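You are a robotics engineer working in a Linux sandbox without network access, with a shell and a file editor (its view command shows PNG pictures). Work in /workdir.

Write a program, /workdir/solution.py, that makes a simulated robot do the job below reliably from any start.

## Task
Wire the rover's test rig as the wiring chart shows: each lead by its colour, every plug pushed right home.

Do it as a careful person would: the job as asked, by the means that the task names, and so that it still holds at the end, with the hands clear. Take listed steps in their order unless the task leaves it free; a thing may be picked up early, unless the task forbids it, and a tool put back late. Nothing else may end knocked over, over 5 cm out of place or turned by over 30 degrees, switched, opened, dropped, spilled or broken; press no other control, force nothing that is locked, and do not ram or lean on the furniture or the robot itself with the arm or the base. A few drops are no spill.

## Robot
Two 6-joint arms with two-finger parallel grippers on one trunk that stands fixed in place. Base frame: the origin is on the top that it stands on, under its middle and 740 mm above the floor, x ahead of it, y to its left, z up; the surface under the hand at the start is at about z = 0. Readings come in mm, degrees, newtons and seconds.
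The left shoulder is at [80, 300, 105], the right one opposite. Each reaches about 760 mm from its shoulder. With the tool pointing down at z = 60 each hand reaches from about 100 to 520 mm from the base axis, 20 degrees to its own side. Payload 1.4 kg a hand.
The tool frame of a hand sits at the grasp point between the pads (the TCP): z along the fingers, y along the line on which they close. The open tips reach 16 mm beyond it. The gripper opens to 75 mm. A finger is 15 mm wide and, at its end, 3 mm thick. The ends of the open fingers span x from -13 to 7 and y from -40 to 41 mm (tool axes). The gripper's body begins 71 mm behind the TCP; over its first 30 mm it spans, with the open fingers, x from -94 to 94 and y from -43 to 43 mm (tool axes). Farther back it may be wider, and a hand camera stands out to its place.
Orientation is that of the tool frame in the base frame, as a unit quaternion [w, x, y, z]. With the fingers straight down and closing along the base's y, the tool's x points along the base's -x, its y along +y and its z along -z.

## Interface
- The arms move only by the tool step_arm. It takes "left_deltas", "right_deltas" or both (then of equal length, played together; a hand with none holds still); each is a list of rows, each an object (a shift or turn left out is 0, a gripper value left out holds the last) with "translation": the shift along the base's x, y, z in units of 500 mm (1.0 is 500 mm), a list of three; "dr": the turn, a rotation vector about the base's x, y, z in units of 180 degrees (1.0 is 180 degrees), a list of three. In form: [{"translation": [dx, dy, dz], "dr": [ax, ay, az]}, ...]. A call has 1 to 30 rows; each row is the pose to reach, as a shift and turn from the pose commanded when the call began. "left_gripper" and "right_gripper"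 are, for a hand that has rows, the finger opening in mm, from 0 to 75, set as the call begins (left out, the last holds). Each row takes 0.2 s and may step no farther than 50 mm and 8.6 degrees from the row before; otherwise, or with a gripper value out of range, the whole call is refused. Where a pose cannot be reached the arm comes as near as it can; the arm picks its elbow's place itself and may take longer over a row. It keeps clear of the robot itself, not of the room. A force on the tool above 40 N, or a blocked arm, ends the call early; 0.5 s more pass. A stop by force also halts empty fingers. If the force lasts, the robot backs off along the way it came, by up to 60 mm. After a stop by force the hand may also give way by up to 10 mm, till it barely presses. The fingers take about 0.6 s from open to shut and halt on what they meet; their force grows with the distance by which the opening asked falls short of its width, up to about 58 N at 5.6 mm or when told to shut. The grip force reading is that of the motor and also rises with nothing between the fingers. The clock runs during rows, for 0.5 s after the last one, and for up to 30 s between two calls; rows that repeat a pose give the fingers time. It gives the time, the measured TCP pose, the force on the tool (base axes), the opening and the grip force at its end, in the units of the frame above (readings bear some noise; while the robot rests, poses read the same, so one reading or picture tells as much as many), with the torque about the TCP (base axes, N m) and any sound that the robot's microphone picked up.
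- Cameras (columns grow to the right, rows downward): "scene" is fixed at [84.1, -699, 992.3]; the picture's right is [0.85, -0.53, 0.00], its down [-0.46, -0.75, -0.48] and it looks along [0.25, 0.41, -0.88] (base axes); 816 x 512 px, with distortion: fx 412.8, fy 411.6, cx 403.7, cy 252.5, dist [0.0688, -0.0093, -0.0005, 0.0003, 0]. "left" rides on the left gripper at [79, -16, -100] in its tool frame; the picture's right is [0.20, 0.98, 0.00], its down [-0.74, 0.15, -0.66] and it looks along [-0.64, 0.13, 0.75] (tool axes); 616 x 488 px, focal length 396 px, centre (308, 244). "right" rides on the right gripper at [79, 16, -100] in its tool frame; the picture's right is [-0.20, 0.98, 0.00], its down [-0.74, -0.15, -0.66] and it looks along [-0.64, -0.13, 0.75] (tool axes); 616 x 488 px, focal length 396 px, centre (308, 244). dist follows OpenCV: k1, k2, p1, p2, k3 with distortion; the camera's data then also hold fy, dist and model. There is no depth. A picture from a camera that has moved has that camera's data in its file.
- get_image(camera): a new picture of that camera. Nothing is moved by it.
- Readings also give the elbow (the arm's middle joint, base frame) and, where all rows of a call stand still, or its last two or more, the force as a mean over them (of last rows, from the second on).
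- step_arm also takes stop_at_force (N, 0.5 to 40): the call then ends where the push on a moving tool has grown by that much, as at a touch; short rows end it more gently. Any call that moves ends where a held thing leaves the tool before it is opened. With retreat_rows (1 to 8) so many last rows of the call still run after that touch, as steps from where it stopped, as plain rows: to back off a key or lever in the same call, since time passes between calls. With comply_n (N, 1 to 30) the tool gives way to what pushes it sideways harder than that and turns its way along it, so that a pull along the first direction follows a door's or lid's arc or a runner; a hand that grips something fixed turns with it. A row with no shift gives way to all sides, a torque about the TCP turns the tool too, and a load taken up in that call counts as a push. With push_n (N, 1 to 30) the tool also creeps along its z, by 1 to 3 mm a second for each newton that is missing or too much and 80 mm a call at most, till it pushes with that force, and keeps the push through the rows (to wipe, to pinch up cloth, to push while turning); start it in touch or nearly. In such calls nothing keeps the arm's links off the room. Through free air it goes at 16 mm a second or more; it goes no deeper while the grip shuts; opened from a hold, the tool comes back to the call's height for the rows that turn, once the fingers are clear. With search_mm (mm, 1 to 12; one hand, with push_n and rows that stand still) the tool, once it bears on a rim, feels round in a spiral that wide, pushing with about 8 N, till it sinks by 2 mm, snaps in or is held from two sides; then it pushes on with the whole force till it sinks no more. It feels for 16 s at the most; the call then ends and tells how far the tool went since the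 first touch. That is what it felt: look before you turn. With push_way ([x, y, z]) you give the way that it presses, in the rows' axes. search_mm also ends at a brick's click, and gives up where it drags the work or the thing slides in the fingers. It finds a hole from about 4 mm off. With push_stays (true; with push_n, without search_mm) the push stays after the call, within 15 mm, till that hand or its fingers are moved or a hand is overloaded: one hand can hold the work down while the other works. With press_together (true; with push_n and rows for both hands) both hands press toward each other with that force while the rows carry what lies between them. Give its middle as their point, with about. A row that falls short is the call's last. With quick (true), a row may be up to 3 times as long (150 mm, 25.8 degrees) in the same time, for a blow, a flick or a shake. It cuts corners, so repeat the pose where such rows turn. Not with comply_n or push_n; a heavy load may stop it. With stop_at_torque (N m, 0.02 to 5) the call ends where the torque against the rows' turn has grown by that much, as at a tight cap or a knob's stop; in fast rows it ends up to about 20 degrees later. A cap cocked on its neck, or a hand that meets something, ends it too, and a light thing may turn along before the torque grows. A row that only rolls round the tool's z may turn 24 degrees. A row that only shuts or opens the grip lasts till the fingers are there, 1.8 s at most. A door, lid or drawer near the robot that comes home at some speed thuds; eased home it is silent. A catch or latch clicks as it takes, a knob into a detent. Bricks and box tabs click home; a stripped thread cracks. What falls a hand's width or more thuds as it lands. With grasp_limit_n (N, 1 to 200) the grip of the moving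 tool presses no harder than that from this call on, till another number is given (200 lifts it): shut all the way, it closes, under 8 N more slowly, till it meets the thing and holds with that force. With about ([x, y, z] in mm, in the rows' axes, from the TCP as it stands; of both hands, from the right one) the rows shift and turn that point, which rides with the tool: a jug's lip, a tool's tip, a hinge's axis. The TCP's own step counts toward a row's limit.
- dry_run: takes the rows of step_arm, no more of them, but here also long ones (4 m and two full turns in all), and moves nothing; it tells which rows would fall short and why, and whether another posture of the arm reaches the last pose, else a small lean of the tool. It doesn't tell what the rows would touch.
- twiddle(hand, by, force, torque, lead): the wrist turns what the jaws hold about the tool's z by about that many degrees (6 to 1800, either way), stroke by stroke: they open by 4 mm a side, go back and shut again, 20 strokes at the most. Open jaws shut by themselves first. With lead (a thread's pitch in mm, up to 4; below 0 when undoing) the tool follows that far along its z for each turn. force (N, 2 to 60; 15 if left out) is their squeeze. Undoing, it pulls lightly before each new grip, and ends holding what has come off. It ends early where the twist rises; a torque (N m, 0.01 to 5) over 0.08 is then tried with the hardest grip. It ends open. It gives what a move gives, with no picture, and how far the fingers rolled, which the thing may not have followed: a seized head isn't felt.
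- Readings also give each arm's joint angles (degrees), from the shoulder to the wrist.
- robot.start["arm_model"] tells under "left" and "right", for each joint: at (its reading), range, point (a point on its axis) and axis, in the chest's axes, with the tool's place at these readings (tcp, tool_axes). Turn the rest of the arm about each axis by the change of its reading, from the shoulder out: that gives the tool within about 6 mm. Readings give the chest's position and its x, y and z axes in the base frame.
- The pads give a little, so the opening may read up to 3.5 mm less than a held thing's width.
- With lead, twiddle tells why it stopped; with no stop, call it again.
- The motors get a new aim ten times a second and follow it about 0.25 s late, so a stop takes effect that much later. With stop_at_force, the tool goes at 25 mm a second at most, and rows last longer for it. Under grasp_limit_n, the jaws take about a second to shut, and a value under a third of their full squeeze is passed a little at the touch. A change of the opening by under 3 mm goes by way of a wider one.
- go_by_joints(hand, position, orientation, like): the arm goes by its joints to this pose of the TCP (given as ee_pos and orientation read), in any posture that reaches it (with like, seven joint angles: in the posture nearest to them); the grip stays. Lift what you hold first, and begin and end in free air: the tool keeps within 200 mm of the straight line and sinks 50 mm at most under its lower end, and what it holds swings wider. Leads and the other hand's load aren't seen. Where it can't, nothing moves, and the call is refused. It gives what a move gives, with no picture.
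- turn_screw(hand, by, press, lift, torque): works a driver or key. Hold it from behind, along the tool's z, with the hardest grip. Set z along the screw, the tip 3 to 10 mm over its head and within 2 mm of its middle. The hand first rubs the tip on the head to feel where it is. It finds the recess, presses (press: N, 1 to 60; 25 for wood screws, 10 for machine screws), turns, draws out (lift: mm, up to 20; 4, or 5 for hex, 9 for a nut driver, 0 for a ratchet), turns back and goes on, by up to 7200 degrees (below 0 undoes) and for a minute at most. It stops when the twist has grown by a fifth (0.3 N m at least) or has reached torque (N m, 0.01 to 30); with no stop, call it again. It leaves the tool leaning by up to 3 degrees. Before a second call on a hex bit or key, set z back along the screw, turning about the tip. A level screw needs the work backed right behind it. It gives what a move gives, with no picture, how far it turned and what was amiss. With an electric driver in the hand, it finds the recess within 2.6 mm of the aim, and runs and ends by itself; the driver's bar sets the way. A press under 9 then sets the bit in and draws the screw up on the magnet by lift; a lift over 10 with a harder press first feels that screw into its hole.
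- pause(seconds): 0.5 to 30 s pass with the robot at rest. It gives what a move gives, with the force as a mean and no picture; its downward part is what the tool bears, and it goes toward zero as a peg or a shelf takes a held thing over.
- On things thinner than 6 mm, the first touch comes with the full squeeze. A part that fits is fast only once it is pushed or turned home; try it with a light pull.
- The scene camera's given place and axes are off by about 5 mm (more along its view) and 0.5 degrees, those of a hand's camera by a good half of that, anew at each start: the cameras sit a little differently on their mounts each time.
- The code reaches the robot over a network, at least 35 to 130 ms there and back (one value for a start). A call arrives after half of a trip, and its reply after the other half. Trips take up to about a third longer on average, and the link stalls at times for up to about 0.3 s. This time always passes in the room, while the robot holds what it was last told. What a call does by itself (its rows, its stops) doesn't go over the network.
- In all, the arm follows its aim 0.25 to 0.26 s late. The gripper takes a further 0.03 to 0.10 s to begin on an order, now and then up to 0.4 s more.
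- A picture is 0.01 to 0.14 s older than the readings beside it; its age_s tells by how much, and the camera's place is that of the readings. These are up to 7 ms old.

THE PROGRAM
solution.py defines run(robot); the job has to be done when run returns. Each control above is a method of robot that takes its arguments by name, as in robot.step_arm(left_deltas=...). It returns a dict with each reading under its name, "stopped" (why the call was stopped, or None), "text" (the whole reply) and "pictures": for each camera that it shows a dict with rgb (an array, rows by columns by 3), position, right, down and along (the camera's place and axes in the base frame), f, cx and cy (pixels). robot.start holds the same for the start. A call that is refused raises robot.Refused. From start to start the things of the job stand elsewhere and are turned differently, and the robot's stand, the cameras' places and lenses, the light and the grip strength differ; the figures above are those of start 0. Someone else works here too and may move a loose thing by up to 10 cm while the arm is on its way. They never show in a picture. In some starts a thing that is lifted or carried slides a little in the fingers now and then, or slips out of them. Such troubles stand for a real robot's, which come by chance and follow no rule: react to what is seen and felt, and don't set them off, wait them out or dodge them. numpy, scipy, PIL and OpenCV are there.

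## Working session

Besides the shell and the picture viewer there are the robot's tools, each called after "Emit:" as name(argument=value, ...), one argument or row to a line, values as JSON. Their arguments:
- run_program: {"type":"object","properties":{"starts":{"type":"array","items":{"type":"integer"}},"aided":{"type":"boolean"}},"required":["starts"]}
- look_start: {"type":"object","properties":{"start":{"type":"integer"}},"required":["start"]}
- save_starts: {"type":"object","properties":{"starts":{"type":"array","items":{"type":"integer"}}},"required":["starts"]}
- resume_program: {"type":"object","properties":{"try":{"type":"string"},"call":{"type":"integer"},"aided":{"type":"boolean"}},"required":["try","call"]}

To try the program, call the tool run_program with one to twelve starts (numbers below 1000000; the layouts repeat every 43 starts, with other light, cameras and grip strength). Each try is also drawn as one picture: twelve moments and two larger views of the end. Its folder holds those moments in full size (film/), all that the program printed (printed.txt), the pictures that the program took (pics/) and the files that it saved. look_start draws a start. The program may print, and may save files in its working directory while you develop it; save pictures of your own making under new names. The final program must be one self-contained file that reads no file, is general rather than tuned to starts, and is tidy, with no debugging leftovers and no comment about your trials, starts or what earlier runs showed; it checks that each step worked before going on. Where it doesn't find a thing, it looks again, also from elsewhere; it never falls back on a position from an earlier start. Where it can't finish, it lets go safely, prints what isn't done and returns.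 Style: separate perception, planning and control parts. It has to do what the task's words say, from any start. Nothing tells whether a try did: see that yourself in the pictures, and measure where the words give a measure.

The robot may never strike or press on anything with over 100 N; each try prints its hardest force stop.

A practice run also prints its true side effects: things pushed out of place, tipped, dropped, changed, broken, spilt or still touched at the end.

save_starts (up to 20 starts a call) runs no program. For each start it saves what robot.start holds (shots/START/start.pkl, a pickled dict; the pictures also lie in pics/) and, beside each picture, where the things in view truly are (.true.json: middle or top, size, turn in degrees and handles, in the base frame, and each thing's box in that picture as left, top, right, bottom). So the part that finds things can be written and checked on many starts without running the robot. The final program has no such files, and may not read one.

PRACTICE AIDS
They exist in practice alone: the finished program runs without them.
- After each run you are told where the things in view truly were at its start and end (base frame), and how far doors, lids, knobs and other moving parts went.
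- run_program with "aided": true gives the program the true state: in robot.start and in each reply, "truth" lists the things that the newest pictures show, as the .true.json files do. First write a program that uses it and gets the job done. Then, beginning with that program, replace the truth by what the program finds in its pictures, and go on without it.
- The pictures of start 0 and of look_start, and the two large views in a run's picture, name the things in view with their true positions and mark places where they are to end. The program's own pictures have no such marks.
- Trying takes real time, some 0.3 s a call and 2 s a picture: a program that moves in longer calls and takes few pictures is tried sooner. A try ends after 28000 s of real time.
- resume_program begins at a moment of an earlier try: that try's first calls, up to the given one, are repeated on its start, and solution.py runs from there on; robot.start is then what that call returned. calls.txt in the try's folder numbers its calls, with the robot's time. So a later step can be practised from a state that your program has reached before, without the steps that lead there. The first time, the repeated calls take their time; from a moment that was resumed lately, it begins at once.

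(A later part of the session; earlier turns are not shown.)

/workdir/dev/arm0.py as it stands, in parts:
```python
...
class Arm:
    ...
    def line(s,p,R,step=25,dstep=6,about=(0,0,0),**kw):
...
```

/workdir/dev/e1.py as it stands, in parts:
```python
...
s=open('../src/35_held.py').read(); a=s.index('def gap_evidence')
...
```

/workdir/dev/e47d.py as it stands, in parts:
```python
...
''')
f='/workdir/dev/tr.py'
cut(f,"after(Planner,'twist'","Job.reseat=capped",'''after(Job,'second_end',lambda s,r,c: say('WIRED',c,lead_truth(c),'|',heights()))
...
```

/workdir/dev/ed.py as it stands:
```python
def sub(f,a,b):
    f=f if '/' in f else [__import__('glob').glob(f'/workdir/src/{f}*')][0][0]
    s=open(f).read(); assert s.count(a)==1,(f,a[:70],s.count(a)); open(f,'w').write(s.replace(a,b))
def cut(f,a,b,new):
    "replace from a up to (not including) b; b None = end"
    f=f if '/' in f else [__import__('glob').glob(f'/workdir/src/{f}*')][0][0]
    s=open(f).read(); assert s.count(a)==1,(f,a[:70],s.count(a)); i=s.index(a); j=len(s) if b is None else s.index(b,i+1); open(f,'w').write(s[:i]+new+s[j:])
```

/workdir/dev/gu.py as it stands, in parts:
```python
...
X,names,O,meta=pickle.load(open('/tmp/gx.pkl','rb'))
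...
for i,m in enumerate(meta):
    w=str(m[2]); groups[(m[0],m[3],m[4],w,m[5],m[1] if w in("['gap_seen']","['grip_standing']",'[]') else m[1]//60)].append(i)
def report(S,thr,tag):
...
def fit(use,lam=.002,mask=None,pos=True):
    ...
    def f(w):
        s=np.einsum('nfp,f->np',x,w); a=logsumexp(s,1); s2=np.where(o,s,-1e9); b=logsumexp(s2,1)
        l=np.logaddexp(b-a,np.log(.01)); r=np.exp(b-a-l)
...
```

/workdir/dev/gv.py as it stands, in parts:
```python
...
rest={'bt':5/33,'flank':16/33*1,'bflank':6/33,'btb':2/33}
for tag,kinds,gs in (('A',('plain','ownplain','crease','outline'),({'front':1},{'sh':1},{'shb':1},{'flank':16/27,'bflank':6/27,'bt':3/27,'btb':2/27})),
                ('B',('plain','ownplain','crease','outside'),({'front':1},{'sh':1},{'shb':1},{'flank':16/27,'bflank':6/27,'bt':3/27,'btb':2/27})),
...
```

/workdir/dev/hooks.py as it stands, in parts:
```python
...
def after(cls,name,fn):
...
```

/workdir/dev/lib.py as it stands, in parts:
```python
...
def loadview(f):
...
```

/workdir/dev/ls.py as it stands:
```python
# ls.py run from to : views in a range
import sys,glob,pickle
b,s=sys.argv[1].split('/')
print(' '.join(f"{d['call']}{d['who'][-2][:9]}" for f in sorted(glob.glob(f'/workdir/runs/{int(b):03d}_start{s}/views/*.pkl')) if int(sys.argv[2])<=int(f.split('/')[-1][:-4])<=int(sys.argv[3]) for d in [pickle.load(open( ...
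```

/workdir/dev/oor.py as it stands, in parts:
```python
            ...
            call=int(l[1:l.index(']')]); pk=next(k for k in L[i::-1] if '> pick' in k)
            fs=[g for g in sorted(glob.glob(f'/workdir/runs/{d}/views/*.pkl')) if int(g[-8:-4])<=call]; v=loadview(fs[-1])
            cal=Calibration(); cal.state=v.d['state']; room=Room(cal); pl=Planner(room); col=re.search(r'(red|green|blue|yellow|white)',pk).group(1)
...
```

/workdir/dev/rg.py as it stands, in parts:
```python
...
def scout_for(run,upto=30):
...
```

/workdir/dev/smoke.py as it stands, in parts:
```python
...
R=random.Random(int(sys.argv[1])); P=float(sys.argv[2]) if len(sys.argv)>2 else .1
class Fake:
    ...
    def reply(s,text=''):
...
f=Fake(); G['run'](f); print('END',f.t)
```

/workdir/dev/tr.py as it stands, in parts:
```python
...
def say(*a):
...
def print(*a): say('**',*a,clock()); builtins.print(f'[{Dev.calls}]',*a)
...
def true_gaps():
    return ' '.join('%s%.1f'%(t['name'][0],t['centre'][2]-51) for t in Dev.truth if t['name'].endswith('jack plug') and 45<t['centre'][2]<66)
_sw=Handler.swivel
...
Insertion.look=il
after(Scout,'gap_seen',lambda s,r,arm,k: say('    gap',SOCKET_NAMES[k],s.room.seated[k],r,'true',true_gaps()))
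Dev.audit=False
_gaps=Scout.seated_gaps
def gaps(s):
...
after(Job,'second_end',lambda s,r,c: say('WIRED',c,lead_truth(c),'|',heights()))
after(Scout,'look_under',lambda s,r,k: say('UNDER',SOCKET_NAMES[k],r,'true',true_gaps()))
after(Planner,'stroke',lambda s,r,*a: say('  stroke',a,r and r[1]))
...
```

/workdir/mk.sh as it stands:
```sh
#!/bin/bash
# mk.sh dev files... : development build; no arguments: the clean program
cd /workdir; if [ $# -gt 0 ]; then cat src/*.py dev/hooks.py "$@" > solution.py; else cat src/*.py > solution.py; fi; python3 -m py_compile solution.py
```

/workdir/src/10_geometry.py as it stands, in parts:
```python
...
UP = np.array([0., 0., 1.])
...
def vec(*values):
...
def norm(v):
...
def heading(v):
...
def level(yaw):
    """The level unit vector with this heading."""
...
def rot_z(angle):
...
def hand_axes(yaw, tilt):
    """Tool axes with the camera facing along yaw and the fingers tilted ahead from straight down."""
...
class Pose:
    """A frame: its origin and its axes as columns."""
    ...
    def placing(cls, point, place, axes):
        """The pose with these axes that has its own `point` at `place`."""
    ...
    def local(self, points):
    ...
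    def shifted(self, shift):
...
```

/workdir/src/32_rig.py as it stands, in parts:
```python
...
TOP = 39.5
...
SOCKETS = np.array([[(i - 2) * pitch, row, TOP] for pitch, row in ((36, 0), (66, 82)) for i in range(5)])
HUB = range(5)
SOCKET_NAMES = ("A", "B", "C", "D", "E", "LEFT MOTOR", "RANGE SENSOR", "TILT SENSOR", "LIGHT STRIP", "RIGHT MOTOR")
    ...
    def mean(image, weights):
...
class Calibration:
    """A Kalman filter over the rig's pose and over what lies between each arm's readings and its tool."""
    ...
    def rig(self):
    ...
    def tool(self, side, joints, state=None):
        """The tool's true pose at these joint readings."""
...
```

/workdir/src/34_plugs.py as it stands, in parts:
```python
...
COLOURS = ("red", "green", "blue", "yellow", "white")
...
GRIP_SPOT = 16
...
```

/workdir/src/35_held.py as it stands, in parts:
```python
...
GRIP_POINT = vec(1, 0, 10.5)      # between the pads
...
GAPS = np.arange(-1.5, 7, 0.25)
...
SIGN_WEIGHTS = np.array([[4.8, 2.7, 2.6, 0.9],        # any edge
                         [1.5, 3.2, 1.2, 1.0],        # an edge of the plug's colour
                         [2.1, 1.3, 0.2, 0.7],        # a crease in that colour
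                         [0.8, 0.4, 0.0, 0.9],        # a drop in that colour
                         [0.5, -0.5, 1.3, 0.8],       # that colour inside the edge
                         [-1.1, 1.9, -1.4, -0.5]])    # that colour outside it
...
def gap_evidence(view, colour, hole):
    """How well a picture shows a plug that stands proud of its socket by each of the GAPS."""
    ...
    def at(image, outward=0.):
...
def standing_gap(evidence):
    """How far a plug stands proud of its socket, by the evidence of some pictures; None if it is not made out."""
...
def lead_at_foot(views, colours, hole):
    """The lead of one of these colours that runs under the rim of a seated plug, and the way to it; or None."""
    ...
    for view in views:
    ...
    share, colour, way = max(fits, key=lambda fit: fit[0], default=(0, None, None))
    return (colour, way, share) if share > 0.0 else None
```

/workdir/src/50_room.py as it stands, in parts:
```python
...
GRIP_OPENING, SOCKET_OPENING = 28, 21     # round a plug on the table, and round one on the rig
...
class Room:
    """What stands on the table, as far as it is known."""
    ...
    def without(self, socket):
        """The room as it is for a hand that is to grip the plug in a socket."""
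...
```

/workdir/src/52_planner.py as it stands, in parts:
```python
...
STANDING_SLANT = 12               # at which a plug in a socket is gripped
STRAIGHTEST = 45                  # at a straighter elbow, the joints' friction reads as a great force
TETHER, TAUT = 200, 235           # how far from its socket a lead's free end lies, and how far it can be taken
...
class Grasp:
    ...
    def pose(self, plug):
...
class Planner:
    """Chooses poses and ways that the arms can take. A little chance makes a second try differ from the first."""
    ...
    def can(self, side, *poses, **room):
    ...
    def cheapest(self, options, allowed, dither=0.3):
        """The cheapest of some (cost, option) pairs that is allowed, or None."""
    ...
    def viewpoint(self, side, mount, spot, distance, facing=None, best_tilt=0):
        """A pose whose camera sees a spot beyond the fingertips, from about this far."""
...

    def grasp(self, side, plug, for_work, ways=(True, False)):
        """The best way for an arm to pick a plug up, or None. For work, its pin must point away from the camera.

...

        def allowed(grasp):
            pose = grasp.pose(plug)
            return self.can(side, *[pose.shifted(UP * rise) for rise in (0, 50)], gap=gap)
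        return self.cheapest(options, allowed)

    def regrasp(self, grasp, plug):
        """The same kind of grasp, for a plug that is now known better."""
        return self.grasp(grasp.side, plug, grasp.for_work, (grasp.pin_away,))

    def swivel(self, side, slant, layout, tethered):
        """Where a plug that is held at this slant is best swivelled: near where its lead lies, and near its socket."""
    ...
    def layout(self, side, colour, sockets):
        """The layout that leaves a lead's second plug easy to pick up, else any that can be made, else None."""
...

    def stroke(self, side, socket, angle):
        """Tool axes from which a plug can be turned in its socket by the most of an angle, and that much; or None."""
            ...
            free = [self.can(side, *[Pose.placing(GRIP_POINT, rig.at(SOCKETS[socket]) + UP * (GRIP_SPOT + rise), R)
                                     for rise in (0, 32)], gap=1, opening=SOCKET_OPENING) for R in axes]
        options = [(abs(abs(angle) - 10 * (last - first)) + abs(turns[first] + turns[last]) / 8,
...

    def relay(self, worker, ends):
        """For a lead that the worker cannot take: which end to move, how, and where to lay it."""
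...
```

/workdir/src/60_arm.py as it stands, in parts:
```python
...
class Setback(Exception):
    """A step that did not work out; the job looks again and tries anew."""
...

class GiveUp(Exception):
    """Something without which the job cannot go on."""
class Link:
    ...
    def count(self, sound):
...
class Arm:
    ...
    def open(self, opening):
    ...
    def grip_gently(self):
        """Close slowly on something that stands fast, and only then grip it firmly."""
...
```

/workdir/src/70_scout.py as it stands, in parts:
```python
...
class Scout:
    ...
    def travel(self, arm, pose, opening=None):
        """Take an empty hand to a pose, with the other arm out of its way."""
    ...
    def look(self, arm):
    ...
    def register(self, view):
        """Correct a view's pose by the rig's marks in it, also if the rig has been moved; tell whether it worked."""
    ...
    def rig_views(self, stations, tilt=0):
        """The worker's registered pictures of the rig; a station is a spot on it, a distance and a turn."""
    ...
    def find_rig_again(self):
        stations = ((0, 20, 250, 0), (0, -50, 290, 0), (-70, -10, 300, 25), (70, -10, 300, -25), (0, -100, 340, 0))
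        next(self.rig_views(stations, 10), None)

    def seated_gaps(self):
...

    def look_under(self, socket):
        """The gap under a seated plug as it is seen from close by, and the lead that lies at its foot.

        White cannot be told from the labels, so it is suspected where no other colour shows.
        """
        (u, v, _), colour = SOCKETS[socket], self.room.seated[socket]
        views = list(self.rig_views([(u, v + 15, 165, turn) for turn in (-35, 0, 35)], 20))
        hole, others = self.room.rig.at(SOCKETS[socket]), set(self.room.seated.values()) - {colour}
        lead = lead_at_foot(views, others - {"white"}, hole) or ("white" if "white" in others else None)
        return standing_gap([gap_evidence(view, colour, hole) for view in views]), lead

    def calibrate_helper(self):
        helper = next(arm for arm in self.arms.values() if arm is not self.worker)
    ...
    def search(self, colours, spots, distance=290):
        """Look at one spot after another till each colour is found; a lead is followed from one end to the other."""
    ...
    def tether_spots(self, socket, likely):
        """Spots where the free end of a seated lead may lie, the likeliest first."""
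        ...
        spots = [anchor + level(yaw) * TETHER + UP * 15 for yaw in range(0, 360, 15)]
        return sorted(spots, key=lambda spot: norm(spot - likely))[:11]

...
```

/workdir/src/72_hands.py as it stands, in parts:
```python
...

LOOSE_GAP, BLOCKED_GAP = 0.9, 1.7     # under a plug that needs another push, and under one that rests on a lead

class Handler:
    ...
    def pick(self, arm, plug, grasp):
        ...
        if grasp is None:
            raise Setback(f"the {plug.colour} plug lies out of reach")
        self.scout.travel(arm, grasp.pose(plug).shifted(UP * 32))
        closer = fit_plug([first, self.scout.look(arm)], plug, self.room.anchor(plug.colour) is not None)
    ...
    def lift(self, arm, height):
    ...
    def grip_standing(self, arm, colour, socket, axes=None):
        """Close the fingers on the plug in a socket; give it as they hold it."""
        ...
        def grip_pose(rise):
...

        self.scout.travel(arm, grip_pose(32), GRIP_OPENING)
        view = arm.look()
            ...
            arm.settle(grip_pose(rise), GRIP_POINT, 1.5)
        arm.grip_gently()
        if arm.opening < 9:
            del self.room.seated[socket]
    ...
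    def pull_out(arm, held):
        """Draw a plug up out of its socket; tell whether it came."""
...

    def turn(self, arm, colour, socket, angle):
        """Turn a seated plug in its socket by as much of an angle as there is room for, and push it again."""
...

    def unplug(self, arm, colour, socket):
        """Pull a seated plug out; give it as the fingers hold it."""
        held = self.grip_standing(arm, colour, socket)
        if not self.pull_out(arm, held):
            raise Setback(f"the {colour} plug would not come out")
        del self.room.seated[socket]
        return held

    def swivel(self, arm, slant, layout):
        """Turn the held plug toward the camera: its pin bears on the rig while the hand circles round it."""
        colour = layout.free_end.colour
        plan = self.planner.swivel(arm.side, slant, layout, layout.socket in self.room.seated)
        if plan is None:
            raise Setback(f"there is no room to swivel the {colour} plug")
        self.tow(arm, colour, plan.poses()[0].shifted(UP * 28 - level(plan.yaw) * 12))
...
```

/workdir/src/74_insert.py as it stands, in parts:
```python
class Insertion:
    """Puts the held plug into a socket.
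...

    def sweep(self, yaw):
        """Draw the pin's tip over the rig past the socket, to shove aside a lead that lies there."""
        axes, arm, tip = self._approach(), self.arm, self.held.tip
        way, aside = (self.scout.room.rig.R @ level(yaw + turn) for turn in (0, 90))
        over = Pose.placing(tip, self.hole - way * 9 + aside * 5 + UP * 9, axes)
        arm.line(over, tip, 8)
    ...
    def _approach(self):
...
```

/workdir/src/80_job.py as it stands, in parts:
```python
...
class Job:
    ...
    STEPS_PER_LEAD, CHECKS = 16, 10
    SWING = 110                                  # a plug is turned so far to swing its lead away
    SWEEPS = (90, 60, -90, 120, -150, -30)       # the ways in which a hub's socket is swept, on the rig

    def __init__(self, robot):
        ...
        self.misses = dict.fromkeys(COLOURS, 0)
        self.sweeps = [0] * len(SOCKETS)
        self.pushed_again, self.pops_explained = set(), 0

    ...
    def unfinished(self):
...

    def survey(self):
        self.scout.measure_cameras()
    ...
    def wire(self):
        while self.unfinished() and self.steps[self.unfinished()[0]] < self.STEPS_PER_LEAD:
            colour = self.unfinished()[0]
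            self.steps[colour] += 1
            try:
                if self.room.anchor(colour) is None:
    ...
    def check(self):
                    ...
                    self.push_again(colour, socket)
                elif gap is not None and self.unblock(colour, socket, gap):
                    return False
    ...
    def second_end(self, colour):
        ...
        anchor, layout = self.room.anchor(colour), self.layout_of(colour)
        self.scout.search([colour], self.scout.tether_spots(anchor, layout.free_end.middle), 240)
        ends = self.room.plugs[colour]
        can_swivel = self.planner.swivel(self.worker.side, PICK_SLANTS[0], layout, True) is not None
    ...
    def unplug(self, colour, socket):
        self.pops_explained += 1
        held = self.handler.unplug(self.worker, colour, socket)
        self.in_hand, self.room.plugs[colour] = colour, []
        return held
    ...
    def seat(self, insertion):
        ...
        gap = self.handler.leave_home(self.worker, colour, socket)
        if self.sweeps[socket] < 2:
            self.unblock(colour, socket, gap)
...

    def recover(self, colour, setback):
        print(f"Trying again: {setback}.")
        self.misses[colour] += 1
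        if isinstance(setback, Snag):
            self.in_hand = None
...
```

```bash
cd /workdir/dev; cat > e4.py <<'E'
from ed import *
sub('35','''    return (colour, way, share) if share > 0.0 else None
''','''    return (colour, way) if share > 0.18 else None
''')
# planner
sub('52','''    def grasp(self, side, plug, for_work, ways=(True, False)):''','''    def grasp(self, side, plug, for_work, ways=(True, False), headroom=50):''')
sub('52','''for rise in (0, 50)], gap=gap)''','''for rise in (0, headroom)], gap=gap)''')
sub('52','''        """The same kind of grasp, for a plug that is now known better."""
        return self.grasp(grasp.side, plug, grasp.for_work, (grasp.pin_away,))''','''        """The same kind of grasp, for a plug that is now known better and so needs less room to spare."""
        return self.grasp(grasp.side, plug, grasp.for_work, (grasp.pin_away,), HOVER)''')
sub('52','''STRAIGHTEST = 45 ''','''HOVER = 32                        # from so far over a plug, the hand has a last look and goes straight down
STRAIGHTEST = 45 ''')
sub('52','''                                     for rise in (0, 32)], gap=1''','''                                     for rise in (0, HOVER)], gap=1''')
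sub('60','''class GiveUp(''','''class Surprise(Setback):
    """A plug lies otherwise than was thought, and nothing has been touched yet."""


class GiveUp(''')
# scout
sub('70','''        next(self.rig_views(stations, 10), None)
''','''        if not any(next(self.rig_views(stations, tilt), None) for tilt in (10, 30, -5)):
            raise GiveUp("the rig was lost from sight")

    def rig_stands(self, arm):
        """Whether the rig is seen to stand where it did."""
        before = self.room.rig
        return self.register(arm.look()) and norm(self.room.rig.p - before.p) < 8
''')
cut('70','    def look_under','    def calibrate_helper','''    def look_under(self, socket):
        """The gap under a seated plug as it is seen from close by, and the lead that runs there with the way to it."""
        (u, v, _), colour = SOCKETS[socket], self.room.seated[socket]
        views, evidence = [], []
        for view in self.rig_views([(u, v - 15, 170, turn) for turn in (-55, -20, 20, 55)], 15):
            views.append(view)
            evidence.append(gap_evidence(view, colour, self.room.rig.at(SOCKETS[socket])))
        others = sorted(set(self.room.seated.values()) - {colour})
        return standing_gap(evidence), lead_at_foot(views, others, self.room.rig.at(SOCKETS[socket]))

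''')
sub('70','norm(spot - likely))[:11]','norm(spot - likely))')
# handler
sub('72','LOOSE_GAP, BLOCKED_GAP = 0.9, 1.7     # under a plug that needs another push, and under one that rests on a lead',
 '''LOOSE_GAP = 0.9                       # under a plug that needs another push
PINCH_GAP, BLOCKED_GAP = 1.1, 1.6     # under one that must be put in anew: if a lead is seen there, and if not''')
sub('72','''            raise Setback(f"the {plug.colour} plug lies out of reach")
        self.scout.travel(arm, grasp.pose(plug).shifted(UP * 32))''','''            raise Surprise(f"the {plug.colour} plug lies out of reach")
        self.scout.travel(arm, grasp.pose(plug).shifted(UP * HOVER))''')
sub('72','grip_pose(32)','grip_pose(HOVER)')
sub('72','''        arm.grip_gently()
        if arm.opening < 9:''','''        if arm.pose.p[2] > grip_pose(gap).p[2] + 5:
            raise Setback(f"something keeps the fingers off the {colour} plug")
        arm.grip_gently()
        if arm.opening < 9:''')
cut('72','    def unplug','    def swivel','''    def unplug(self, arm, colour, socket):
        """Pull a seated plug out; give it as the fingers hold it. If the rig comes along, it is set down again."""
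        held = self.grip_standing(arm, colour, socket)
        if not arm.holds_plug:
            raise Setback(f"the fingers did not close on the {colour} plug alone")
        start, pops = arm.pose, arm.link.count("pop")
        rose = self.pull_out(arm, held)
        if rose and (arm.link.count("pop") > pops or (arm.holds_plug and self.scout.rig_stands(arm))):
            del self.room.seated[socket]
            return held
        arm.line(start, GRIP_POINT, 6)
        raise Setback(f"the {colour} plug would not come out")

''')
sub('74','''    def sweep(self, yaw):
        """Draw the pin's tip over the rig past the socket, to shove aside a lead that lies there."""
        axes, arm, tip = self._approach(), self.arm, self.held.tip
        way, aside = (self.scout.room.rig.R @ level(yaw + turn) for turn in (0, 90))
        over = Pose.placing(tip, self.hole - way * 9 + aside * 5 + UP * 9, axes)''','''    def sweep(self, way):
        """Draw the pin's tip over the rig past the socket, to shove aside a lead that lies there."""
        axes, arm, tip = self._approach(), self.arm, self.held.tip
        over = Pose.placing(tip, self.hole - way * 9 + np.cross(UP, way) * 5 + UP * 9, axes)''')
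# job
sub('80','''    SWING = 110                                  # a plug is turned so far to swing its lead away
    SWEEPS = (90, 60, -90, 120, -150, -30)       # the ways in which a hub's socket is swept, on the rig
''','''    PATIENCE = 3300               # seconds after which no new step is begun
    SWING = 110                   # a plug is turned so far to swing its lead away
    SWEEPS = (0, 35, -35, 180)    # a lead is shoved off a socket to the side where it lies, and then other ways
''')
sub('80','''        self.sweeps = [0] * len(SOCKETS)
        self.pushed_again, self.pops_explained = set(), 0''','''        self.reseats = [0] * len(SOCKETS)
        self.blocked, self.pushed_again, self.pops_explained = set(), set(), 0''')
sub('80','''            colour = self.unfinished()[0]
            self.steps[colour] += 1
''','''            self.mind_time()
            colour = self.unfinished()[0]
            self.steps[colour] += 1
''')
sub('80','''    def survey(self):''','''    def mind_time(self):
        if self.link.reply["time"] > self.PATIENCE:
            raise GiveUp("it has taken too long")

    def survey(self):''')
sub('80','''                elif gap is not None and self.unblock(colour, socket, gap):''','''                elif self.unblock(colour, socket, gap):''')
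sub('80','''        self.scout.search([colour], self.scout.tether_spots(anchor, layout.free_end.middle), 240)
''','''        for distance in (240, 310):
            self.scout.search([colour], self.scout.tether_spots(anchor, layout.free_end.middle), distance)
''')
sub('80','''        self.pops_explained += 1
        held = self.handler.unplug(self.worker, colour, socket)
''','''        pops = self.link.count("pop")
        held = self.handler.unplug(self.worker, colour, socket)
        self.pops_explained += min(self.link.count("pop") - pops, 1)
''')
cut('80','        if self.sweeps[socket] < 2:','    def recover','''        if self.reseats[socket] < len(self.SWEEPS):
            self.unblock(colour, socket, gap)

    def unblock(self, colour, socket, gap):
        """Look closely at a doubtful plug, and put it in anew if it rests on something; tell whether it did."""
        if gap is not None and gap <= LOOSE_GAP and socket not in self.blocked:
            return False
        close_gap, pinch = self.scout.look_under(socket)
        gaps = [seen for seen in (gap, close_gap, close_gap) if seen is not None]
        if np.mean(gaps or 0) < (PINCH_GAP if pinch else BLOCKED_GAP):
            self.blocked.discard(socket)
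            return False
        self.blocked.add(socket)
        self.mind_time()
        self.reseat(colour, socket, *(pinch or (None, self.room.rig.R[:, 1] * (1 if socket in HUB else -1))))
        return True

    def reseat(self, colour, socket, lead, way):
        """Put a plug in anew, after getting a lead out of its way; each time otherwise than before."""
        tries, self.reseats[socket] = self.reseats[socket], self.reseats[socket] + 1
        way = rot_z(self.SWEEPS[tries % len(self.SWEEPS)]) @ way
        if lead is not None:
            self.swing_away(lead, socket, way, farther=tries % 2)
        insertion = Insertion(self.handler, self.worker, colour, socket, self.unplug(colour, socket))
        insertion.sweep(way)
        self.seat(insertion)

    def swing_away(self, lead, socket, way, farther):
        """Turn a lead's nearer or farther plug, so that the lead strains this way where it passes a socket."""
        pivots = sorted((own for own in self.wiring[lead] if own in self.room.seated),
                        key=lambda own: norm(SOCKETS[own] - SOCKETS[socket]))
        pivot = pivots[-1 if farther else 0]
        lever = self.room.rig.R @ (SOCKETS[socket] - SOCKETS[pivot])
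        self.handler.turn(self.worker, lead, pivot, np.copysign(self.SWING, np.cross(lever, way)[2]))

''')
sub('80','''        if isinstance(setback, Snag):''','''        if isinstance(setback, Surprise):
            return
        if isinstance(setback, Snag):''')
sub('/workdir/dev/tr.py',"after(Scout,'look_under',lambda s,r,k: say('UNDER',SOCKET_NAMES[k],r,'true',true_gaps()))",
 "after(Scout,'look_under',lambda s,r,k: say('UNDER',SOCKET_NAMES[k],r[0],r[1] and (r[1][0],round(heading(s.room.rig.R.T@r[1][1]))),'true',true_gaps()))\nafter(Scout,'rig_stands',lambda s,r,a: say('   rig stands',r))")
E
python3 e4.py; cd ..; ./mk.sh; python3 dev/lint.py; cat dev/smoke.py; sed -n 1,60p src/30_view.py | grep -n "class View" -A25; cd dev; cat > lv.py <<'E'
from lib import *
for run,call in (('47/9',1290),('47/22',1570),('47/6',1000),('47/15',1000),('47/40',1000)):
    d='0'+run.replace('/','_start'); fs=[f for f in sorted(glob.glob(f'/workdir/runs/{d}/views/*.pkl')) if int(f[-8:-4])<=call]
    v=next(v for v in map(loadview,fs[::-1]) if 'seated_gaps' in v.d['who'] or 'gap_seen' in v.d['who'])
    cal=Calibration(); cal.state=v.d['state']; room=Room(cal); pl=Planner(room); room.seated={k:'red' for k in range(10)}; rig=room.rig
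    room.chart=room.likely_chart
    for k in (0,1,2,4,5,6,8,9):
        u,w,_=SOCKETS[k]; o=[]
        for turn in (-55,-20,20,55):
            p=pl.viewpoint(v.side,v.mount,rig.at(vec(u,w-15,TOP+5)),170,heading(rig.R[:,1])+turn,15)
            if p is None: o.append('-'); continue
            c=rig.local(p.at(v.mount.p))-SOCKETS[k]; o.append('%3.0f/%4.0f/%2.0f'%(norm(c),heading(-c)-90,np.degrees(np.arcsin(c[2]/norm(c)))))
        print(run,v.side,k,o)
E
OMP_NUM_THREADS=1 python3 lv.py
```

```text
undefined set()
unused []
attrs {'Refused', 'default_rng', 'discard', 'as_matrix', 'multivariate_normal', 'as_rotvec', 'from_matrix', 'from_quat'}
long [] 2546
# smoke.py seed : runs solution.py against a fake robot with random outcomes, to catch exceptions
import sys,os,pickle,random,numpy as np,glob
os.makedirs('/tmp/smoke',exist_ok=True); src=open('/workdir/solution.py').read(); start=pickle.load(open('/workdir/shots/0/start.pkl','rb')); os.chdir('/tmp/smoke')
G={'__name__':'sol'}; import types; m=types.ModuleType('sol'); sys.modules['sol']=m; G=m.__dict__
head,_,tail=src.partition('# ---------------------------------------------------------------- development hooks')
exec(compile(head,'solution.py','exec'),G); globals().update({k:v for k,v in G.items() if not k.startswith('__')})
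R=random.Random(int(sys.argv[1])); P=float(sys.argv[2]) if len(sys.argv)>2 else .1
class Fake:
    class Refused(Exception): pass
    def __init__(s):
        s.start=start; s.pose={k:tool_reading(start,k) for k in SIDES}; s.w=dict(left=75,right=75); s.f=0; s.t=0
        s.mount={k:s.pose[k].inverse()@camera_reading(start['pictures'][k]) for k in SIDES}
    def reply(s,text=''):
        d=dict(time=s.t,text=text,stopped='force' if R.random()<P/60 and s.t>9 else None)
        for k in SIDES:
            x,y,z,w=Rotation.from_matrix(s.pose[k].R).as_quat(); d.update({k+'_ee_pos':list(s.pose[k].p),k+'_orientation':[w,x,y,z],k+'_gripper_width':s.w[k],k+'_finger_force':s.f,k+'_contact_force':[0,0,0]})
        return d
    def go_by_joints(s,**a): return s.reply()
    def step_arm(s,**a):
        for k in SIDES:
            if k+'_deltas' in a:
                r=a[k+'_deltas'][-1]; s.t+=.5+.2*len(a[k+'_deltas']); s.pose[k]=Pose(s.pose[k].p+np.array(r['translation'])*500,rot(np.array(r['dr'])*180)@s.pose[k].R)
                if k+'_gripper' in a: s.w[k]=a[k+'_gripper'] or (11 if R.random()>P/2 else 0)
        s.f=5 if a.get('grasp_limit_n')==1 else s.f
        return s.reply(R.choice(['heard: snap']*10+['']*10+['heard: pop']*(R.random()<.02)))
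    def get_image(s,camera):
        c=s.pose[camera]@s.mount[camera]; return dict(text='',pictures={camera:dict(start['pictures'][camera],position=c.p,right=c.R[:,0],down=c.R[:,1],along=c.R[:,2])})
LEADS=dict(green=((201,-521),(507,-543)),red=((360,-459),(650,-558)),white=((306,152),(610,119)),yellow=((135,84),(429,170)),blue=((301,274),(606,262)))
def find_plugs(view,colour,is_open,tethered):
    job=JOB[0]; is_open(vec(300,0,6))
    if R.random()<P: return []
    if tethered:
        e=job.layouts[colour].free_end; return [Plug(colour,e.middle,level(e.yaw+(R.random()<P*2)*R.choice([-120,120])),.8)]
    if job.room.plugs[colour]: return job.room.plugs[colour]
    a,b=[vec(*p,6) for p in LEADS[colour]]; return [Plug(colour,a,unit(a-b),.8),Plug(colour,b,unit(b-a),.8)]
JOB=[]; ji=Job.__init__
def init(s,r): JOB.append(s); ji(s,r)
Job.__init__=init
def take(s,view,reach,least,turns=0):
    s.calibration.start_over(Pose(vec(260,-190,0),rot_z(-80))); return R.random()>P
Scout._take_marks=take; RigMarks.learn=lambda *a:None
G.update(find_plugs=find_plugs,measure_mount=lambda v:v.mount,find_chart=lambda v,g:g,dot_votes=lambda v,c:np.eye(5)[[3,0,4,1,2,0,1,3,4,2]],
  fit_plug=lambda v,p,t:p,fit_held=lambda v,c,p,d,s=0,sl=0:Plug(c,vec(5,0,10),rot_y(15)@UP,.3 if R.random()<P/2 else .8),gap_evidence=lambda *a:0,standing_gap=lambda *a:R.choice([None,1.5,3.]) if R.random()<P*2 else 0.)
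low=Insertion._lower
def lower(s,tip,floor):
    low(s,tip,floor+6); return R.random()<.4
Insertion._lower=lower
if tail: exec(compile('\n'*head.count('\n')+tail,'solution.py','exec'),G); G['MAX_SETBACKS']=99; G['pickle']=types.SimpleNamespace(dump=lambda *a:0)
f=Fake(); G['run'](f); print('END',f.t)
5:class View:
6-    """A hand camera's picture, with the tool's pose and the camera's place on the tool."""
7-
8-    def __init__(self, picture, side, joints, mount, opening):
9-        self.rgb = picture["rgb"].astype(np.float32)
10-        self.grey = self.rgb.mean(axis=2)
11-        self.smooth = cv2.GaussianBlur(self.rgb, (0, 0), 0.7)
12-        self.light = np.log(self.smooth + 6)
13-        self.f = picture["f"]
14-        self.centre = vec(picture["cx"], picture["cy"]) - 0.5
15-        self.side, self.joints, self.mount, self.opening = side, joints, mount, opening
16-        self.tool = forward(side, joints)
17-        self.clear = self._beside_hand()
18-        self.maps = {}
19-
20-    @property
21-    def camera(self):
22-        return self.tool @ self.mount
23-
24-    def project(self, points, camera=None):
25-        seen = (camera or self.camera).local(points)
26-        return seen[..., :2] / np.maximum(seen[..., 2:], 1) * self.f + self.centre
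27-
28-    def rays(self, pixels, camera=None):
29-        flat = (np.asarray(pixels, float) - self.centre) / self.f
30-        return np.concatenate([flat, np.ones_like(flat[..., :1])], axis=-1) @ (camera or self.camera).R.T
47/9 right 0 ['186/  -9/23', '186/  -0/23', '219/  13/35', '266/  45/45']
47/9 right 1 ['219/ -10/35', '186/  -0/23', '219/  13/35', '266/  45/45']
47/9 right 2 ['186/  -9/23', '218/ -24/35', '219/  13/35', '266/  45/45']
47/9 right 4 ['219/ -10/35', '218/ -24/35', '219/  13/35', '268/  21/44']
47/9 right 5 ['271/ -10/24', '271/  -0/24', '270/  14/12', '269/  24/12']
47/9 right 6 ['-', '-', '270/  14/12', '-']
47/9 right 8 ['271/ -10/24', '-', '271/ -10/24', '261/  71/25']
47/9 right 9 ['271/ -10/24', '214/  51/24', '267/  35/45', '266/  45/45']
47/22 right 0 ['217/ -33/35', '218/ -24/35', '219/  13/35', '265/  42/55']
47/22 right 1 ['217/ -33/35', '218/ -24/35', '219/  13/35', '266/  45/45']
47/22 right 2 ['217/ -33/35', '218/ -24/35', '219/  13/35', '266/  45/45']
47/22 right 4 ['217/ -33/35', '218/ -24/35', '269/  12/44', '265/  42/55']
47/22 right 5 ['271/ -10/24', '270/ -24/24', '270/  14/12', '269/  24/13']
47/22 right 6 ['268/ -33/13', '269/ -23/13', '270/  14/12', '269/ -28/13']
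47/22 right 8 ['268/ -33/13', '265/  52/13', '271/ -10/24', '-']
47/22 right 9 ['268/ -33/13', '269/ -23/13', '267/  35/45', '266/  45/45']
47/6 left 0 ['266/ -45/45', '219/ -13/35', '268/  25/45', '217/  33/24']
47/6 left 1 ['266/ -45/45', '219/ -13/35', '268/  25/45', '217/  33/24']
47/6 left 2 ['266/ -45/45', '219/ -13/35', '268/  25/45', '217/  33/24']
47/6 left 4 ['266/ -45/45', '219/ -13/35', '268/  25/45', '219/  10/35']
47/6 left 5 ['266/ -45/45', '267/ -35/45', '269/  24/12', '264/ -54/45']
47/6 left 6 ['-', '271/   9/12', '-', '271/   9/12']
47/6 left 8 ['-', '270/ -14/12', '269/  24/12', '-']
47/6 left 9 ['269/ -24/12', '270/ -14/12', '269/ -24/12', '271/  10/24']
47/15 left 0 ['215/ -46/24', '269/ -12/44', '218/  24/35', '217/  33/35']
47/15 left 1 ['266/ -45/45', '268/ -10/54', '218/  24/35', '217/  33/35']
47/15 left 2 ['266/ -45/45', '269/ -12/44', '218/  24/35', '217/  33/35']
47/15 left 4 ['266/ -45/45', '219/ -13/35', '218/  24/35', '217/  33/35']
47/15 left 5 ['265/ -42/55', '267/ -35/45', '265/ -50/45', '270/ -19/24']
47/15 left 6 ['269/ -24/13', '267/ -38/13', '269/ -24/13', '-']
47/15 left 8 ['269/  28/13', '-', '269/  23/13', '-']
47/15 left 9 ['269/ -24/13', '270/ -14/13', '270/  24/24', '268/  34/35']
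47/40 right 0 ['267/ -34/45', '268/ -25/44', '269/  12/44', '265/  42/54']
47/40 right 1 ['267/ -34/45', '267/ -26/54', '269/  12/44', '266/  45/45']
47/40 right 2 ['267/ -34/45', '268/ -25/44', '269/  12/44', '266/  45/45']
47/40 right 4 ['264/ -58/45', '267/ -26/54', '269/  12/44', '268/  21/44']
47/40 right 5 ['268/ -34/35', '271/   0/12', '270/  14/12', '271/   0/12']
47/40 right 6 ['-', '269/ -23/12', '-', '269/ -28/12']
47/40 right 8 ['270/  19/12', '269/  24/12', '-', '269/  24/12']
47/40 right 9 ['270/  19/24', '270/  23/24', '267/  35/45', '215/  47/13']
```

```bash
cd /workdir/dev; cat > gw.py <<'E'
import gu; from gu import *
D0=X.copy(); n=lambda k,g:names.index(k+'.'+g)
gs=({'front':1},{'sh':1},{'shb':1},{'flank':16/22,'bflank':6/22})
XX=np.stack([sum(D0[:,n(k,g)]*wt for g,wt in q.items()) for k in ('plain','ownplain','crease','outline','inside','outside') for q in gs],1)
S=np.einsum('nfp,f->np',XX,SIGN_WEIGHTS.ravel()).reshape(len(XX),3,-1).max(1); est=GAPS[S.argmax(1)]; mx=S.max(1)
dist=np.array([m[6] for m in meta]); who=np.array([str(m[2]) for m in meta]); dev=np.array([m[3]>4 for m in meta])
for w in ("['gap_seen']","['grip_standing']","['seated_gaps']"):
  for lo,hi in ((0,160),(160,185),(185,230),(230,400)):
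    for d in (0,1):
        k=(who==w)&(dist>=lo)&(dist<hi)&(dev==d)
        if k.sum()<5: continue
        s=k&(mx>7.5); p=s&(t>1.5); ng=s&(t<.5)
        print(w,lo,'dev' if d else 'hub',k.sum(),'shown %.2f'%(s.sum()/k.sum()),'pos',p.sum(),'missed',(est[p]<1.1).sum(),'neg',ng.sum(),'false',(est[ng]>1.1).sum(),'median neg %.2f'%np.median(est[ng]) if ng.any() else '')
E
OMP_NUM_THREADS=1 python3 gw.py; grep -n -E "UNDER|TURN|gap RANGE|reseat|sweep|push_again green|unplug" ../runs/047_start9/log.txt | cut -c1-150; ./ls.py 47/9 380 760 2>/dev/null | grep -E "grip_standing|gap_seen" | cut -c1-100 || python3 ls.py 47/9 380 760
```

```text
['gap_seen'] 0 hub 20 shown 0.85 pos 7 missed 0 neg 10 false 1 median neg 0.12
['gap_seen'] 0 dev 7 shown 0.71 pos 1 missed 0 neg 4 false 0 median neg 0.00
['gap_seen'] 160 hub 297 shown 0.98 pos 77 missed 3 neg 206 false 5 median neg 0.25
['gap_seen'] 160 dev 86 shown 1.00 pos 11 missed 1 neg 74 false 1 median neg 0.00
['gap_seen'] 185 hub 81 shown 0.80 pos 11 missed 0 neg 54 false 2 median neg 0.25
['gap_seen'] 185 dev 105 shown 0.76 pos 7 missed 0 neg 73 false 0 median neg -0.25
['gap_seen'] 230 hub 8 shown 0.50 pos 0 missed 0 neg 4 false 0 median neg 0.00
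['gap_seen'] 230 dev 172 shown 0.84 pos 4 missed 0 neg 136 false 1 median neg 0.00
['grip_standing'] 0 hub 6 shown 1.00 pos 0 missed 0 neg 6 false 1 median neg 0.50
['grip_standing'] 160 hub 254 shown 0.99 pos 74 missed 2 neg 173 false 4 median neg 0.25
['grip_standing'] 160 dev 61 shown 0.98 pos 9 missed 1 neg 49 false 0 median neg 0.25
['grip_standing'] 185 hub 96 shown 0.88 pos 15 missed 1 neg 68 false 0 median neg 0.12
['grip_standing'] 185 dev 95 shown 0.88 pos 7 missed 0 neg 77 false 0 median neg -0.25
['grip_standing'] 230 dev 194 shown 0.83 pos 2 missed 0 neg 153 false 0 median neg 0.00
['seated_gaps'] 0 hub 10 shown 1.00 pos 0 missed 0 neg 10 false 0 median neg -0.25
['seated_gaps'] 160 hub 21 shown 1.00 pos 3 missed 0 neg 18 false 0 median neg 0.00
['seated_gaps'] 185 hub 125 shown 1.00 pos 27 missed 0 neg 92 false 0 median neg 0.00
['seated_gaps'] 230 hub 552 shown 1.00 pos 99 missed 3 neg 443 false 30 median neg 0.25
['seated_gaps'] 230 dev 637 shown 0.97 pos 10 missed 3 neg 606 false 18 median neg 0.25
88:[333] > unplug right green 3
94:[352]   < unplug green[ 1.  0. 10.] rig[ -59. -325.] y0 d-78 s1.00 1s
123:[491]     gap RANGE SENSOR green 4.25 true y0.0 y0.0 g4.0 g0.0
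129:[507]     gap RANGE SENSOR green 1.5 true y0.0 y0.0 g4.0 g0.0
131:[508] UNDER RANGE SENSOR (None, None) true y0.0 y0.0 g4.0 g0.0
286:[1132]     gap RANGE SENSOR green 2.25 true y0.0 y0.0 r0.0 r0.0 w0.0 w0.0 g3.0 g0.0 b0.0 b0.0
289:[1143] UNDER RANGE SENSOR (None, 'white') true y0.0 y0.0 r0.0 r0.0 w0.0 w0.0 g3.0 g0.0 b0.0 b0.0
296:[1168] TURN white 110.0 twist -151 yaws [-152.0, -120.0] z (60.0, 94.0) | y64 r88 w60 g64 b113 t1660 w3042 c114
297:[1168] > reseat green 6
298:[1168] > unplug right green 6
303:[1182]   < unplug green[ 1.  0. 10.] rig[ -48. -318.] y0 d-78 s1.00 1s
304:[1182] > sweep -90
315:[1228]     gap RANGE SENSOR green 1.0 true y0.0 y0.0 r0.0 r0.0 w0.0 w0.0 g3.0 g0.0 b0.0 b0.0
321:[1248]     gap RANGE SENSOR green 0.75 true y0.0 y0.0 r0.0 r0.0 w0.0 w0.0 g2.0 g0.0 b0.0 b0.0
```

```bash
cd /workdir/dev; cat > e5.py <<'E'
from ed import *
cut('70','    def look_under','    def calibrate_helper','')
cut('52','    def stroke','    def relay','''    def over_plug(self, socket, turn, rise):
        """The pose of a hand that is turned so on the rig, and is so far above its grip on a seated plug."""
        rig = self.room.rig
        return Pose.placing(GRIP_POINT, rig.at(SOCKETS[socket]) + UP * (GRIP_SPOT + rise),
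                            hand_axes(heading(rig.R[:, 1]) + turn, STANDING_SLANT))

    def free_turns(self, side, socket, rises):
        """The turns at which there is room for the hand at these heights over a seated plug."""
        with self.room.without(socket):
            return [turn for turn in range(-60, 61, 10) if self.can(
                side, *[self.over_plug(socket, turn, rise) for rise in rises], gap=1, opening=SOCKET_OPENING)]

    def stroke(self, side, socket, angle):
        """Tool axes from which a plug can be turned in its socket by the most of an angle, and that much; or None."""
        free, step = self.free_turns(side, socket, (0, HOVER)), 10 if angle > 0 else -10
        options = [(abs(angle - (last - first)) + abs(first + last) / 8,
                    (self.over_plug(socket, first, 0).R, last - first))
                   for first, last in product(free, free) if set(range(first, last, step)) <= set(free)]
        return self.cheapest(options, lambda option: option[1] / step > 2)

''')
sub('72','''    def turn(self, arm, colour, socket, angle):''','''    def look_under(self, arm, colour, socket):
        """The gap under a seated plug as it is seen from close by, and the lead that runs there with the way to it."""
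        free, views, evidence = self.planner.free_turns(arm.side, socket, [HOVER]), [], []
        for turn in sorted({min(free, key=lambda turn: abs(turn - best), default=0) for best in (-40, 0, 40)}):
            self.scout.travel(arm, self.planner.over_plug(socket, turn, HOVER), GRIP_OPENING)
            view = arm.look()
            if self.scout.register(view):
                views.append(view)
                evidence.append(gap_evidence(view, colour, self.room.rig.at(SOCKETS[socket])))
        self.lift(arm, arm.pose.p[2] + 45)
        others = sorted(set(self.room.seated.values()) - {colour})
        return standing_gap(evidence), lead_at_foot(views, others, self.room.rig.at(SOCKETS[socket]))

    def turn(self, arm, colour, socket, angle):''')
sub('80','self.scout.look_under(socket)','self.handler.look_under(self.worker, colour, socket)')
sub('/workdir/dev/tr.py',"after(Scout,'look_under',lambda s,r,k:","after(Handler,'look_under',lambda s,r,a,c,k:")
E
python3 e5.py; cd ..; ./mk.sh; python3 dev/lint.py; grep -n "combinations" src/*.py; cd dev; cat > lv.py <<'E'
from lib import *
from rg import scout_for
for run,call in (('47/9',1290),('47/6',1000),('47/15',1000),('47/40',1000)):
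    d='0'+run.replace('/','_start'); fs=[f for f in sorted(glob.glob(f'/workdir/runs/{d}/views/*.pkl')) if int(f[-8:-4])<=call]
    v=next(v for v in map(loadview,fs[::-1]) if 'seated_gaps' in v.d['who'] or 'gap_seen' in v.d['who'])
    cal=Calibration(); cal.state=v.d['state']; room=Room(cal); pl=Planner(room); room.seated={k:'red' for k in range(10)}; rig=room.rig
    room.chart=room.likely_chart
    print(run,[(k,(lambda f:(f[0],f[-1]) if f else None)(pl.free_turns(v.side,k,[HOVER])),[(lambda s:s and s[1])(pl.stroke(v.side,k,a)) for a in (110,-110)]) for k in range(10)])
own={0:'yellow',7:'yellow',1:'red',5:'red',2:'white',8:'white',3:'green',6:'green',4:'blue',9:'blue'}
for run,lo,hi,k in (('47/9',480,508,6),('47/9',1110,1133,6),('47/9',1225,1250,6),('47/19',0,9999,6),('47/1',0,9999,6),('47/22',0,500,6),('47/22',1040,1068,4),('47/33',0,9999,2)):
    d='0'+run.replace('/','_start'); s=scout_for(d); P=s.calibration.covariance.copy()
    for f in sorted(glob.glob(f'/workdir/runs/{d}/views/*.pkl')):
        if not lo<=int(f[-8:-4])<=hi: continue
        D=pickle.load(open(f,'rb'))
        if not {'gap_seen','grip_standing'}&set(D['who']): continue
        v=loadview(f); s.calibration.state=v.d['state'].copy(); s.calibration.covariance=P.copy(); R=s.room.rig; hole=R.at(SOCKETS[k])
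        T=[t['centre'][2]-51 for t in D['truth'] if t['name']==own[k]+' jack plug' and norm((hole-t['centre'])[:2])<25]
        if norm((v.tool.p-hole)[:2])>22 or not T or T[0]<1 or not s.register(v): continue
        hole=s.room.rig.at(SOCKETS[k]); x=lead_at_foot([v],sorted(set(COLOURS)-{own[k]}),hole)
        print(run,v.d['call'],'true',T,standing_gap([gap_evidence(v,own[k],hole)]),x and (x[0],round(heading(R.R.T@x[1]))))
E
OMP_NUM_THREADS=1 python3 lv.py
```

```text
undefined set()
unused []
attrs {'as_rotvec', 'from_quat', 'as_matrix', 'from_matrix', 'discard', 'default_rng', 'Refused', 'multivariate_normal'}
long [] 2556
src/10_geometry.py:12:from itertools import combinations, product
47/9 [(0, (-50, 60), [100, -100]), (1, (-60, 60), [80, -80]), (2, (-60, 60), [80, -80]), (3, (-60, 60), [80, -80]), (4, (-60, 60), [100, -100]), (5, (-10, 60), [70, -70]), (6, (-50, 60), [110, -110]), (7, (-60, 60), [110, -110]), (8, (-60, 60), [110, -110]), (9, (-60, 60), [110, -110])]
47/6 [(0, (-60, 60), [100, -100]), (1, (-60, 60), [80, -80]), (2, (-60, 60), [80, -80]), (3, (-60, 60), [80, -80]), (4, (-60, 60), [100, -100]), (5, (-60, 60), [110, -110]), (6, (-60, 60), [110, -110]), (7, (-60, 60), [110, -110]), (8, (-60, 60), [110, -110]), (9, (-60, 60), [110, -110])]
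47/15 [(0, (-60, 60), [100, -100]), (1, (-60, 60), [80, -80]), (2, (-60, 60), [80, -80]), (3, (-60, 60), [80, -80]), (4, (-60, 60), [100, -100]), (5, (-60, 60), [110, -110]), (6, (-60, 60), [110, -110]), (7, (-60, 60), [110, -110]), (8, (-60, 60), [110, -110]), (9, (-60, 60), [110, -110])]
47/40 [(0, (-60, 60), [100, -100]), (1, (-60, 60), [80, -80]), (2, (-60, 60), [80, -80]), (3, (-60, 60), [80, -80]), (4, (-60, 60), [100, -100]), (5, (-60, 60), [110, -110]), (6, (-60, 60), [110, -110]), (7, (-60, 60), [110, -110]), (8, (-60, 60), [110, -110]), (9, (-60, 60), [110, -110])]
47/19 419 true [3.0] None ('yellow', 137)
47/19 422 true [3.0] -0.25 ('yellow', 137)
47/19 438 true [3.0] 1.5 ('yellow', 137)
47/1 378 true [4.0] 2.75 ('yellow', 124)
47/1 381 true [4.0] 2.75 ('yellow', 154)
47/1 397 true [3.0] 1.5 ('yellow', 154)
47/1 1038 true [3.0] 2.25 ('yellow', 124)
47/1 1051 true [3.0] 1.25 ('red', -116)
47/1 1089 true [3.0] 1.75 ('red', -116)
47/22 387 true [3.0] 1.5 ('yellow', 107)
47/22 390 true [3.0] 1.75 ('yellow', 107)
47/22 406 true [3.0] 2.0 ('yellow', 137)
47/22 433 true [3.0] 2.25 ('yellow', 137)
47/22 1041 true [2.0] 3.75 ('white', -73)
47/22 1044 true [2.0] 3.0 ('white', -73)
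47/22 1067 true [2.0] 3.0 ('white', -73)
47/33 580 true [3.0] 3.25 ('green', 57)
47/33 583 true [3.0] 2.75 ('green', 57)
47/33 604 true [3.0] 2.25 ('green', 72)
47/33 635 true [3.0] 2.25 None
```

```bash
cd /workdir; sed -i 's/from itertools import combinations, product/from itertools import product/' src/10_geometry.py; for s in 22 1 19 9 33; do echo == $s; grep -E "UNDER|TURN|stroke|gap RANGE|reseat|sweep|WIRED yellow|WIRED green" runs/047_start$s/log.txt | cut -c1-140 | head -16; done; cd dev; python3 ls.py 47/22 300 540 | cut -c1-90 | head -40
```

```text
== 22
[244] WIRED yellow twist 137 yaws [76.0, -28.0] z (58.0, 90.0) | y58
[387]     gap RANGE SENSOR green 1.25 true y0.0 y0.0 g0.0 g3.0
[406]     gap RANGE SENSOR green 2.0 true y0.0 y0.0 g0.0 g3.0
[409] UNDER RANGE SENSOR (2.5, 'yellow') true y0.0 y0.0 g0.0 g3.0
[409]   stroke ('right', 7, np.float64(110.0)) 110.0
[431] TURN yellow 110.0 twist -118 yaws [75.0, 78.0] z (58.0, 89.0) | y58 g122 t616 w1281 c48
[431] > reseat green 6
[448] > sweep -90
[492]     gap RANGE SENSOR green 1.0 true y0.0 y0.0 g0.0 g0.0
[511]     gap RANGE SENSOR green -1.25 true y0.0 y0.0 g0.0 g0.0
[534] WIRED green twist -86 yaws [75.0, -65.0] z (78.0, 105.0) | y59 g78
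[1074] UNDER E (3.25, 'white') true y0.0 y0.0 r0.0 r0.0 w0.0 w0.0 g0.0 g0.0 b2.0
[1074]   stroke ('right', 2, np.float64(110.0)) 80.0
[1098] TURN white 110.0 twist 159 yaws [146.0, -71.0] z (63.0, 97.0) | y59 r86 w63 g67 b57 t1559 w3140 c107
[1098] > reseat blue 4
[1114]   SETBACK in reseat the right arm was stopped: stopped in row 1 (right hand): the force on the tool passed its limit at 40 N (the rea
== 1
[202] WIRED yellow twist 69 yaws [31.0, -81.0] z (70.0, 101.0) | y70
[378]     gap RANGE SENSOR green 2.5 true y0.0 y0.0 g4.0 g0.0
[397]     gap RANGE SENSOR green 0.5 true y0.0 y0.0 g3.0 g0.0
[415] WIRED green twist -118 yaws [94.0, -146.0] z (75.0, 108.0) | y61 g75
[1051]     gap RANGE SENSOR green 1.0 true y0.0 y0.0 r0.0 r0.0 w0.0 w0.0 g3.0 g0.0 b0.0 b0.0
[1062] UNDER RANGE SENSOR (None, 'white') true y0.0 y0.0 r0.0 r0.0 w0.0 w0.0 g3.0 g0.0 b0.0 b0.0
[1062]   stroke ('left', 8, np.float64(110.0)) 110.0
[1087] TURN white 110.0 twist -158 yaws [-172.0, -100.0] z (58.0, 90.0) | y61 r93 w58 g66 b69 t1572 w3075 c107
[1087] > reseat green 6
[1098] > sweep -90
[1156]     gap RANGE SENSOR green -0.75 true y0.0 y0.0 r0.0 r0.0 w0.0 w0.0 g0.0 g0.0 b0.0 b0.0
== 19
[236] WIRED yellow twist 137 yaws [138.0, -116.0] z (101.0, 114.0) | y101
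[419]     gap RANGE SENSOR green 2.25 true y0.0 y0.0 g3.0 g0.0
[438]     gap RANGE SENSOR green 1.75 true y0.0 y0.0 g3.0 g0.0
[445] UNDER RANGE SENSOR (3.5, 'yellow') true y0.0 y0.0 g3.0 g0.0
[445]   stroke ('right', 7, np.float64(110.0)) 110.0
[565] WIRED yellow twist nan yaws [-120.0] z (46.0, 80.0) | y46 g48
[613] WIRED yellow twist nan yaws [-101.0] z (51.0, 81.0) | y51 g48
== 9
[256] WIRED yellow twist 170 yaws [111.0, -64.0] z (95.0, 106.0) | y95
[393] WIRED green twist nan yaws [-101.0] z (57.0, 103.0) | y95 g57
[491]     gap RANGE SENSOR green 4.25 true y0.0 y0.0 g4.0 g0.0
[507]     gap RANGE SENSOR green 1.5 true y0.0 y0.0 g4.0 g0.0
[508] UNDER RANGE SENSOR (None, None) true y0.0 y0.0 g4.0 g0.0
[527] WIRED green twist -142 yaws [25.0, -103.0] z (71.0, 104.0) | y69 g71
[1132]     gap RANGE SENSOR green 2.25 true y0.0 y0.0 r0.0 r0.0 w0.0 w0.0 g3.0 g0.0 b0.0 b0.0
[1143] UNDER RANGE SENSOR (None, 'white') true y0.0 y0.0 r0.0 r0.0 w0.0 w0.0 g3.0 g0.0 b0.0 b0.0
[1143]   stroke ('right', 8, np.float64(110.0)) 110.0
[1168] TURN white 110.0 twist -151 yaws [-152.0, -120.0] z (60.0, 94.0) | y64 r88 w60 g64 b113 t1660 w3042 c114
[1168] > reseat green 6
[1182] > sweep -90
[1228]     gap RANGE SENSOR green 1.0 true y0.0 y0.0 r0.0 r0.0 w0.0 w0.0 g3.0 g0.0 b0.0 b0.0
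[1248]     gap RANGE SENSOR green 0.75 true y0.0 y0.0 r0.0 r0.0 w0.0 w0.0 g2.0 g0.0 b0.0 b0.0
== 33
[276] WIRED yellow twist 114 yaws [137.0, -101.0] z (78.0, 103.0) | y78
[468]     gap RANGE SENSOR green -0.5 true y0.0 y0.0 g0.0 g0.0
[490] WIRED green twist 42 yaws [-119.0, -92.0] z (74.0, 108.0) | y71 g74
[610] UNDER C (3.5, 'green') true y0.0 y0.0 w3.0 g0.0 g0.0
[610]   stroke ('right', 3, np.float64(-110.0)) -100.0
[633] TURN green -110.0 twist nan yaws [168.0] z (67.0, 105.0) | y71 w60 g67 t915 w1619 c73
[633] > reseat white 2
[651] > sweep 90
312g 315view_of 317inspect 319pick 328swivel 349il 351il 365il 387g 390push_agai 406g 409l
```

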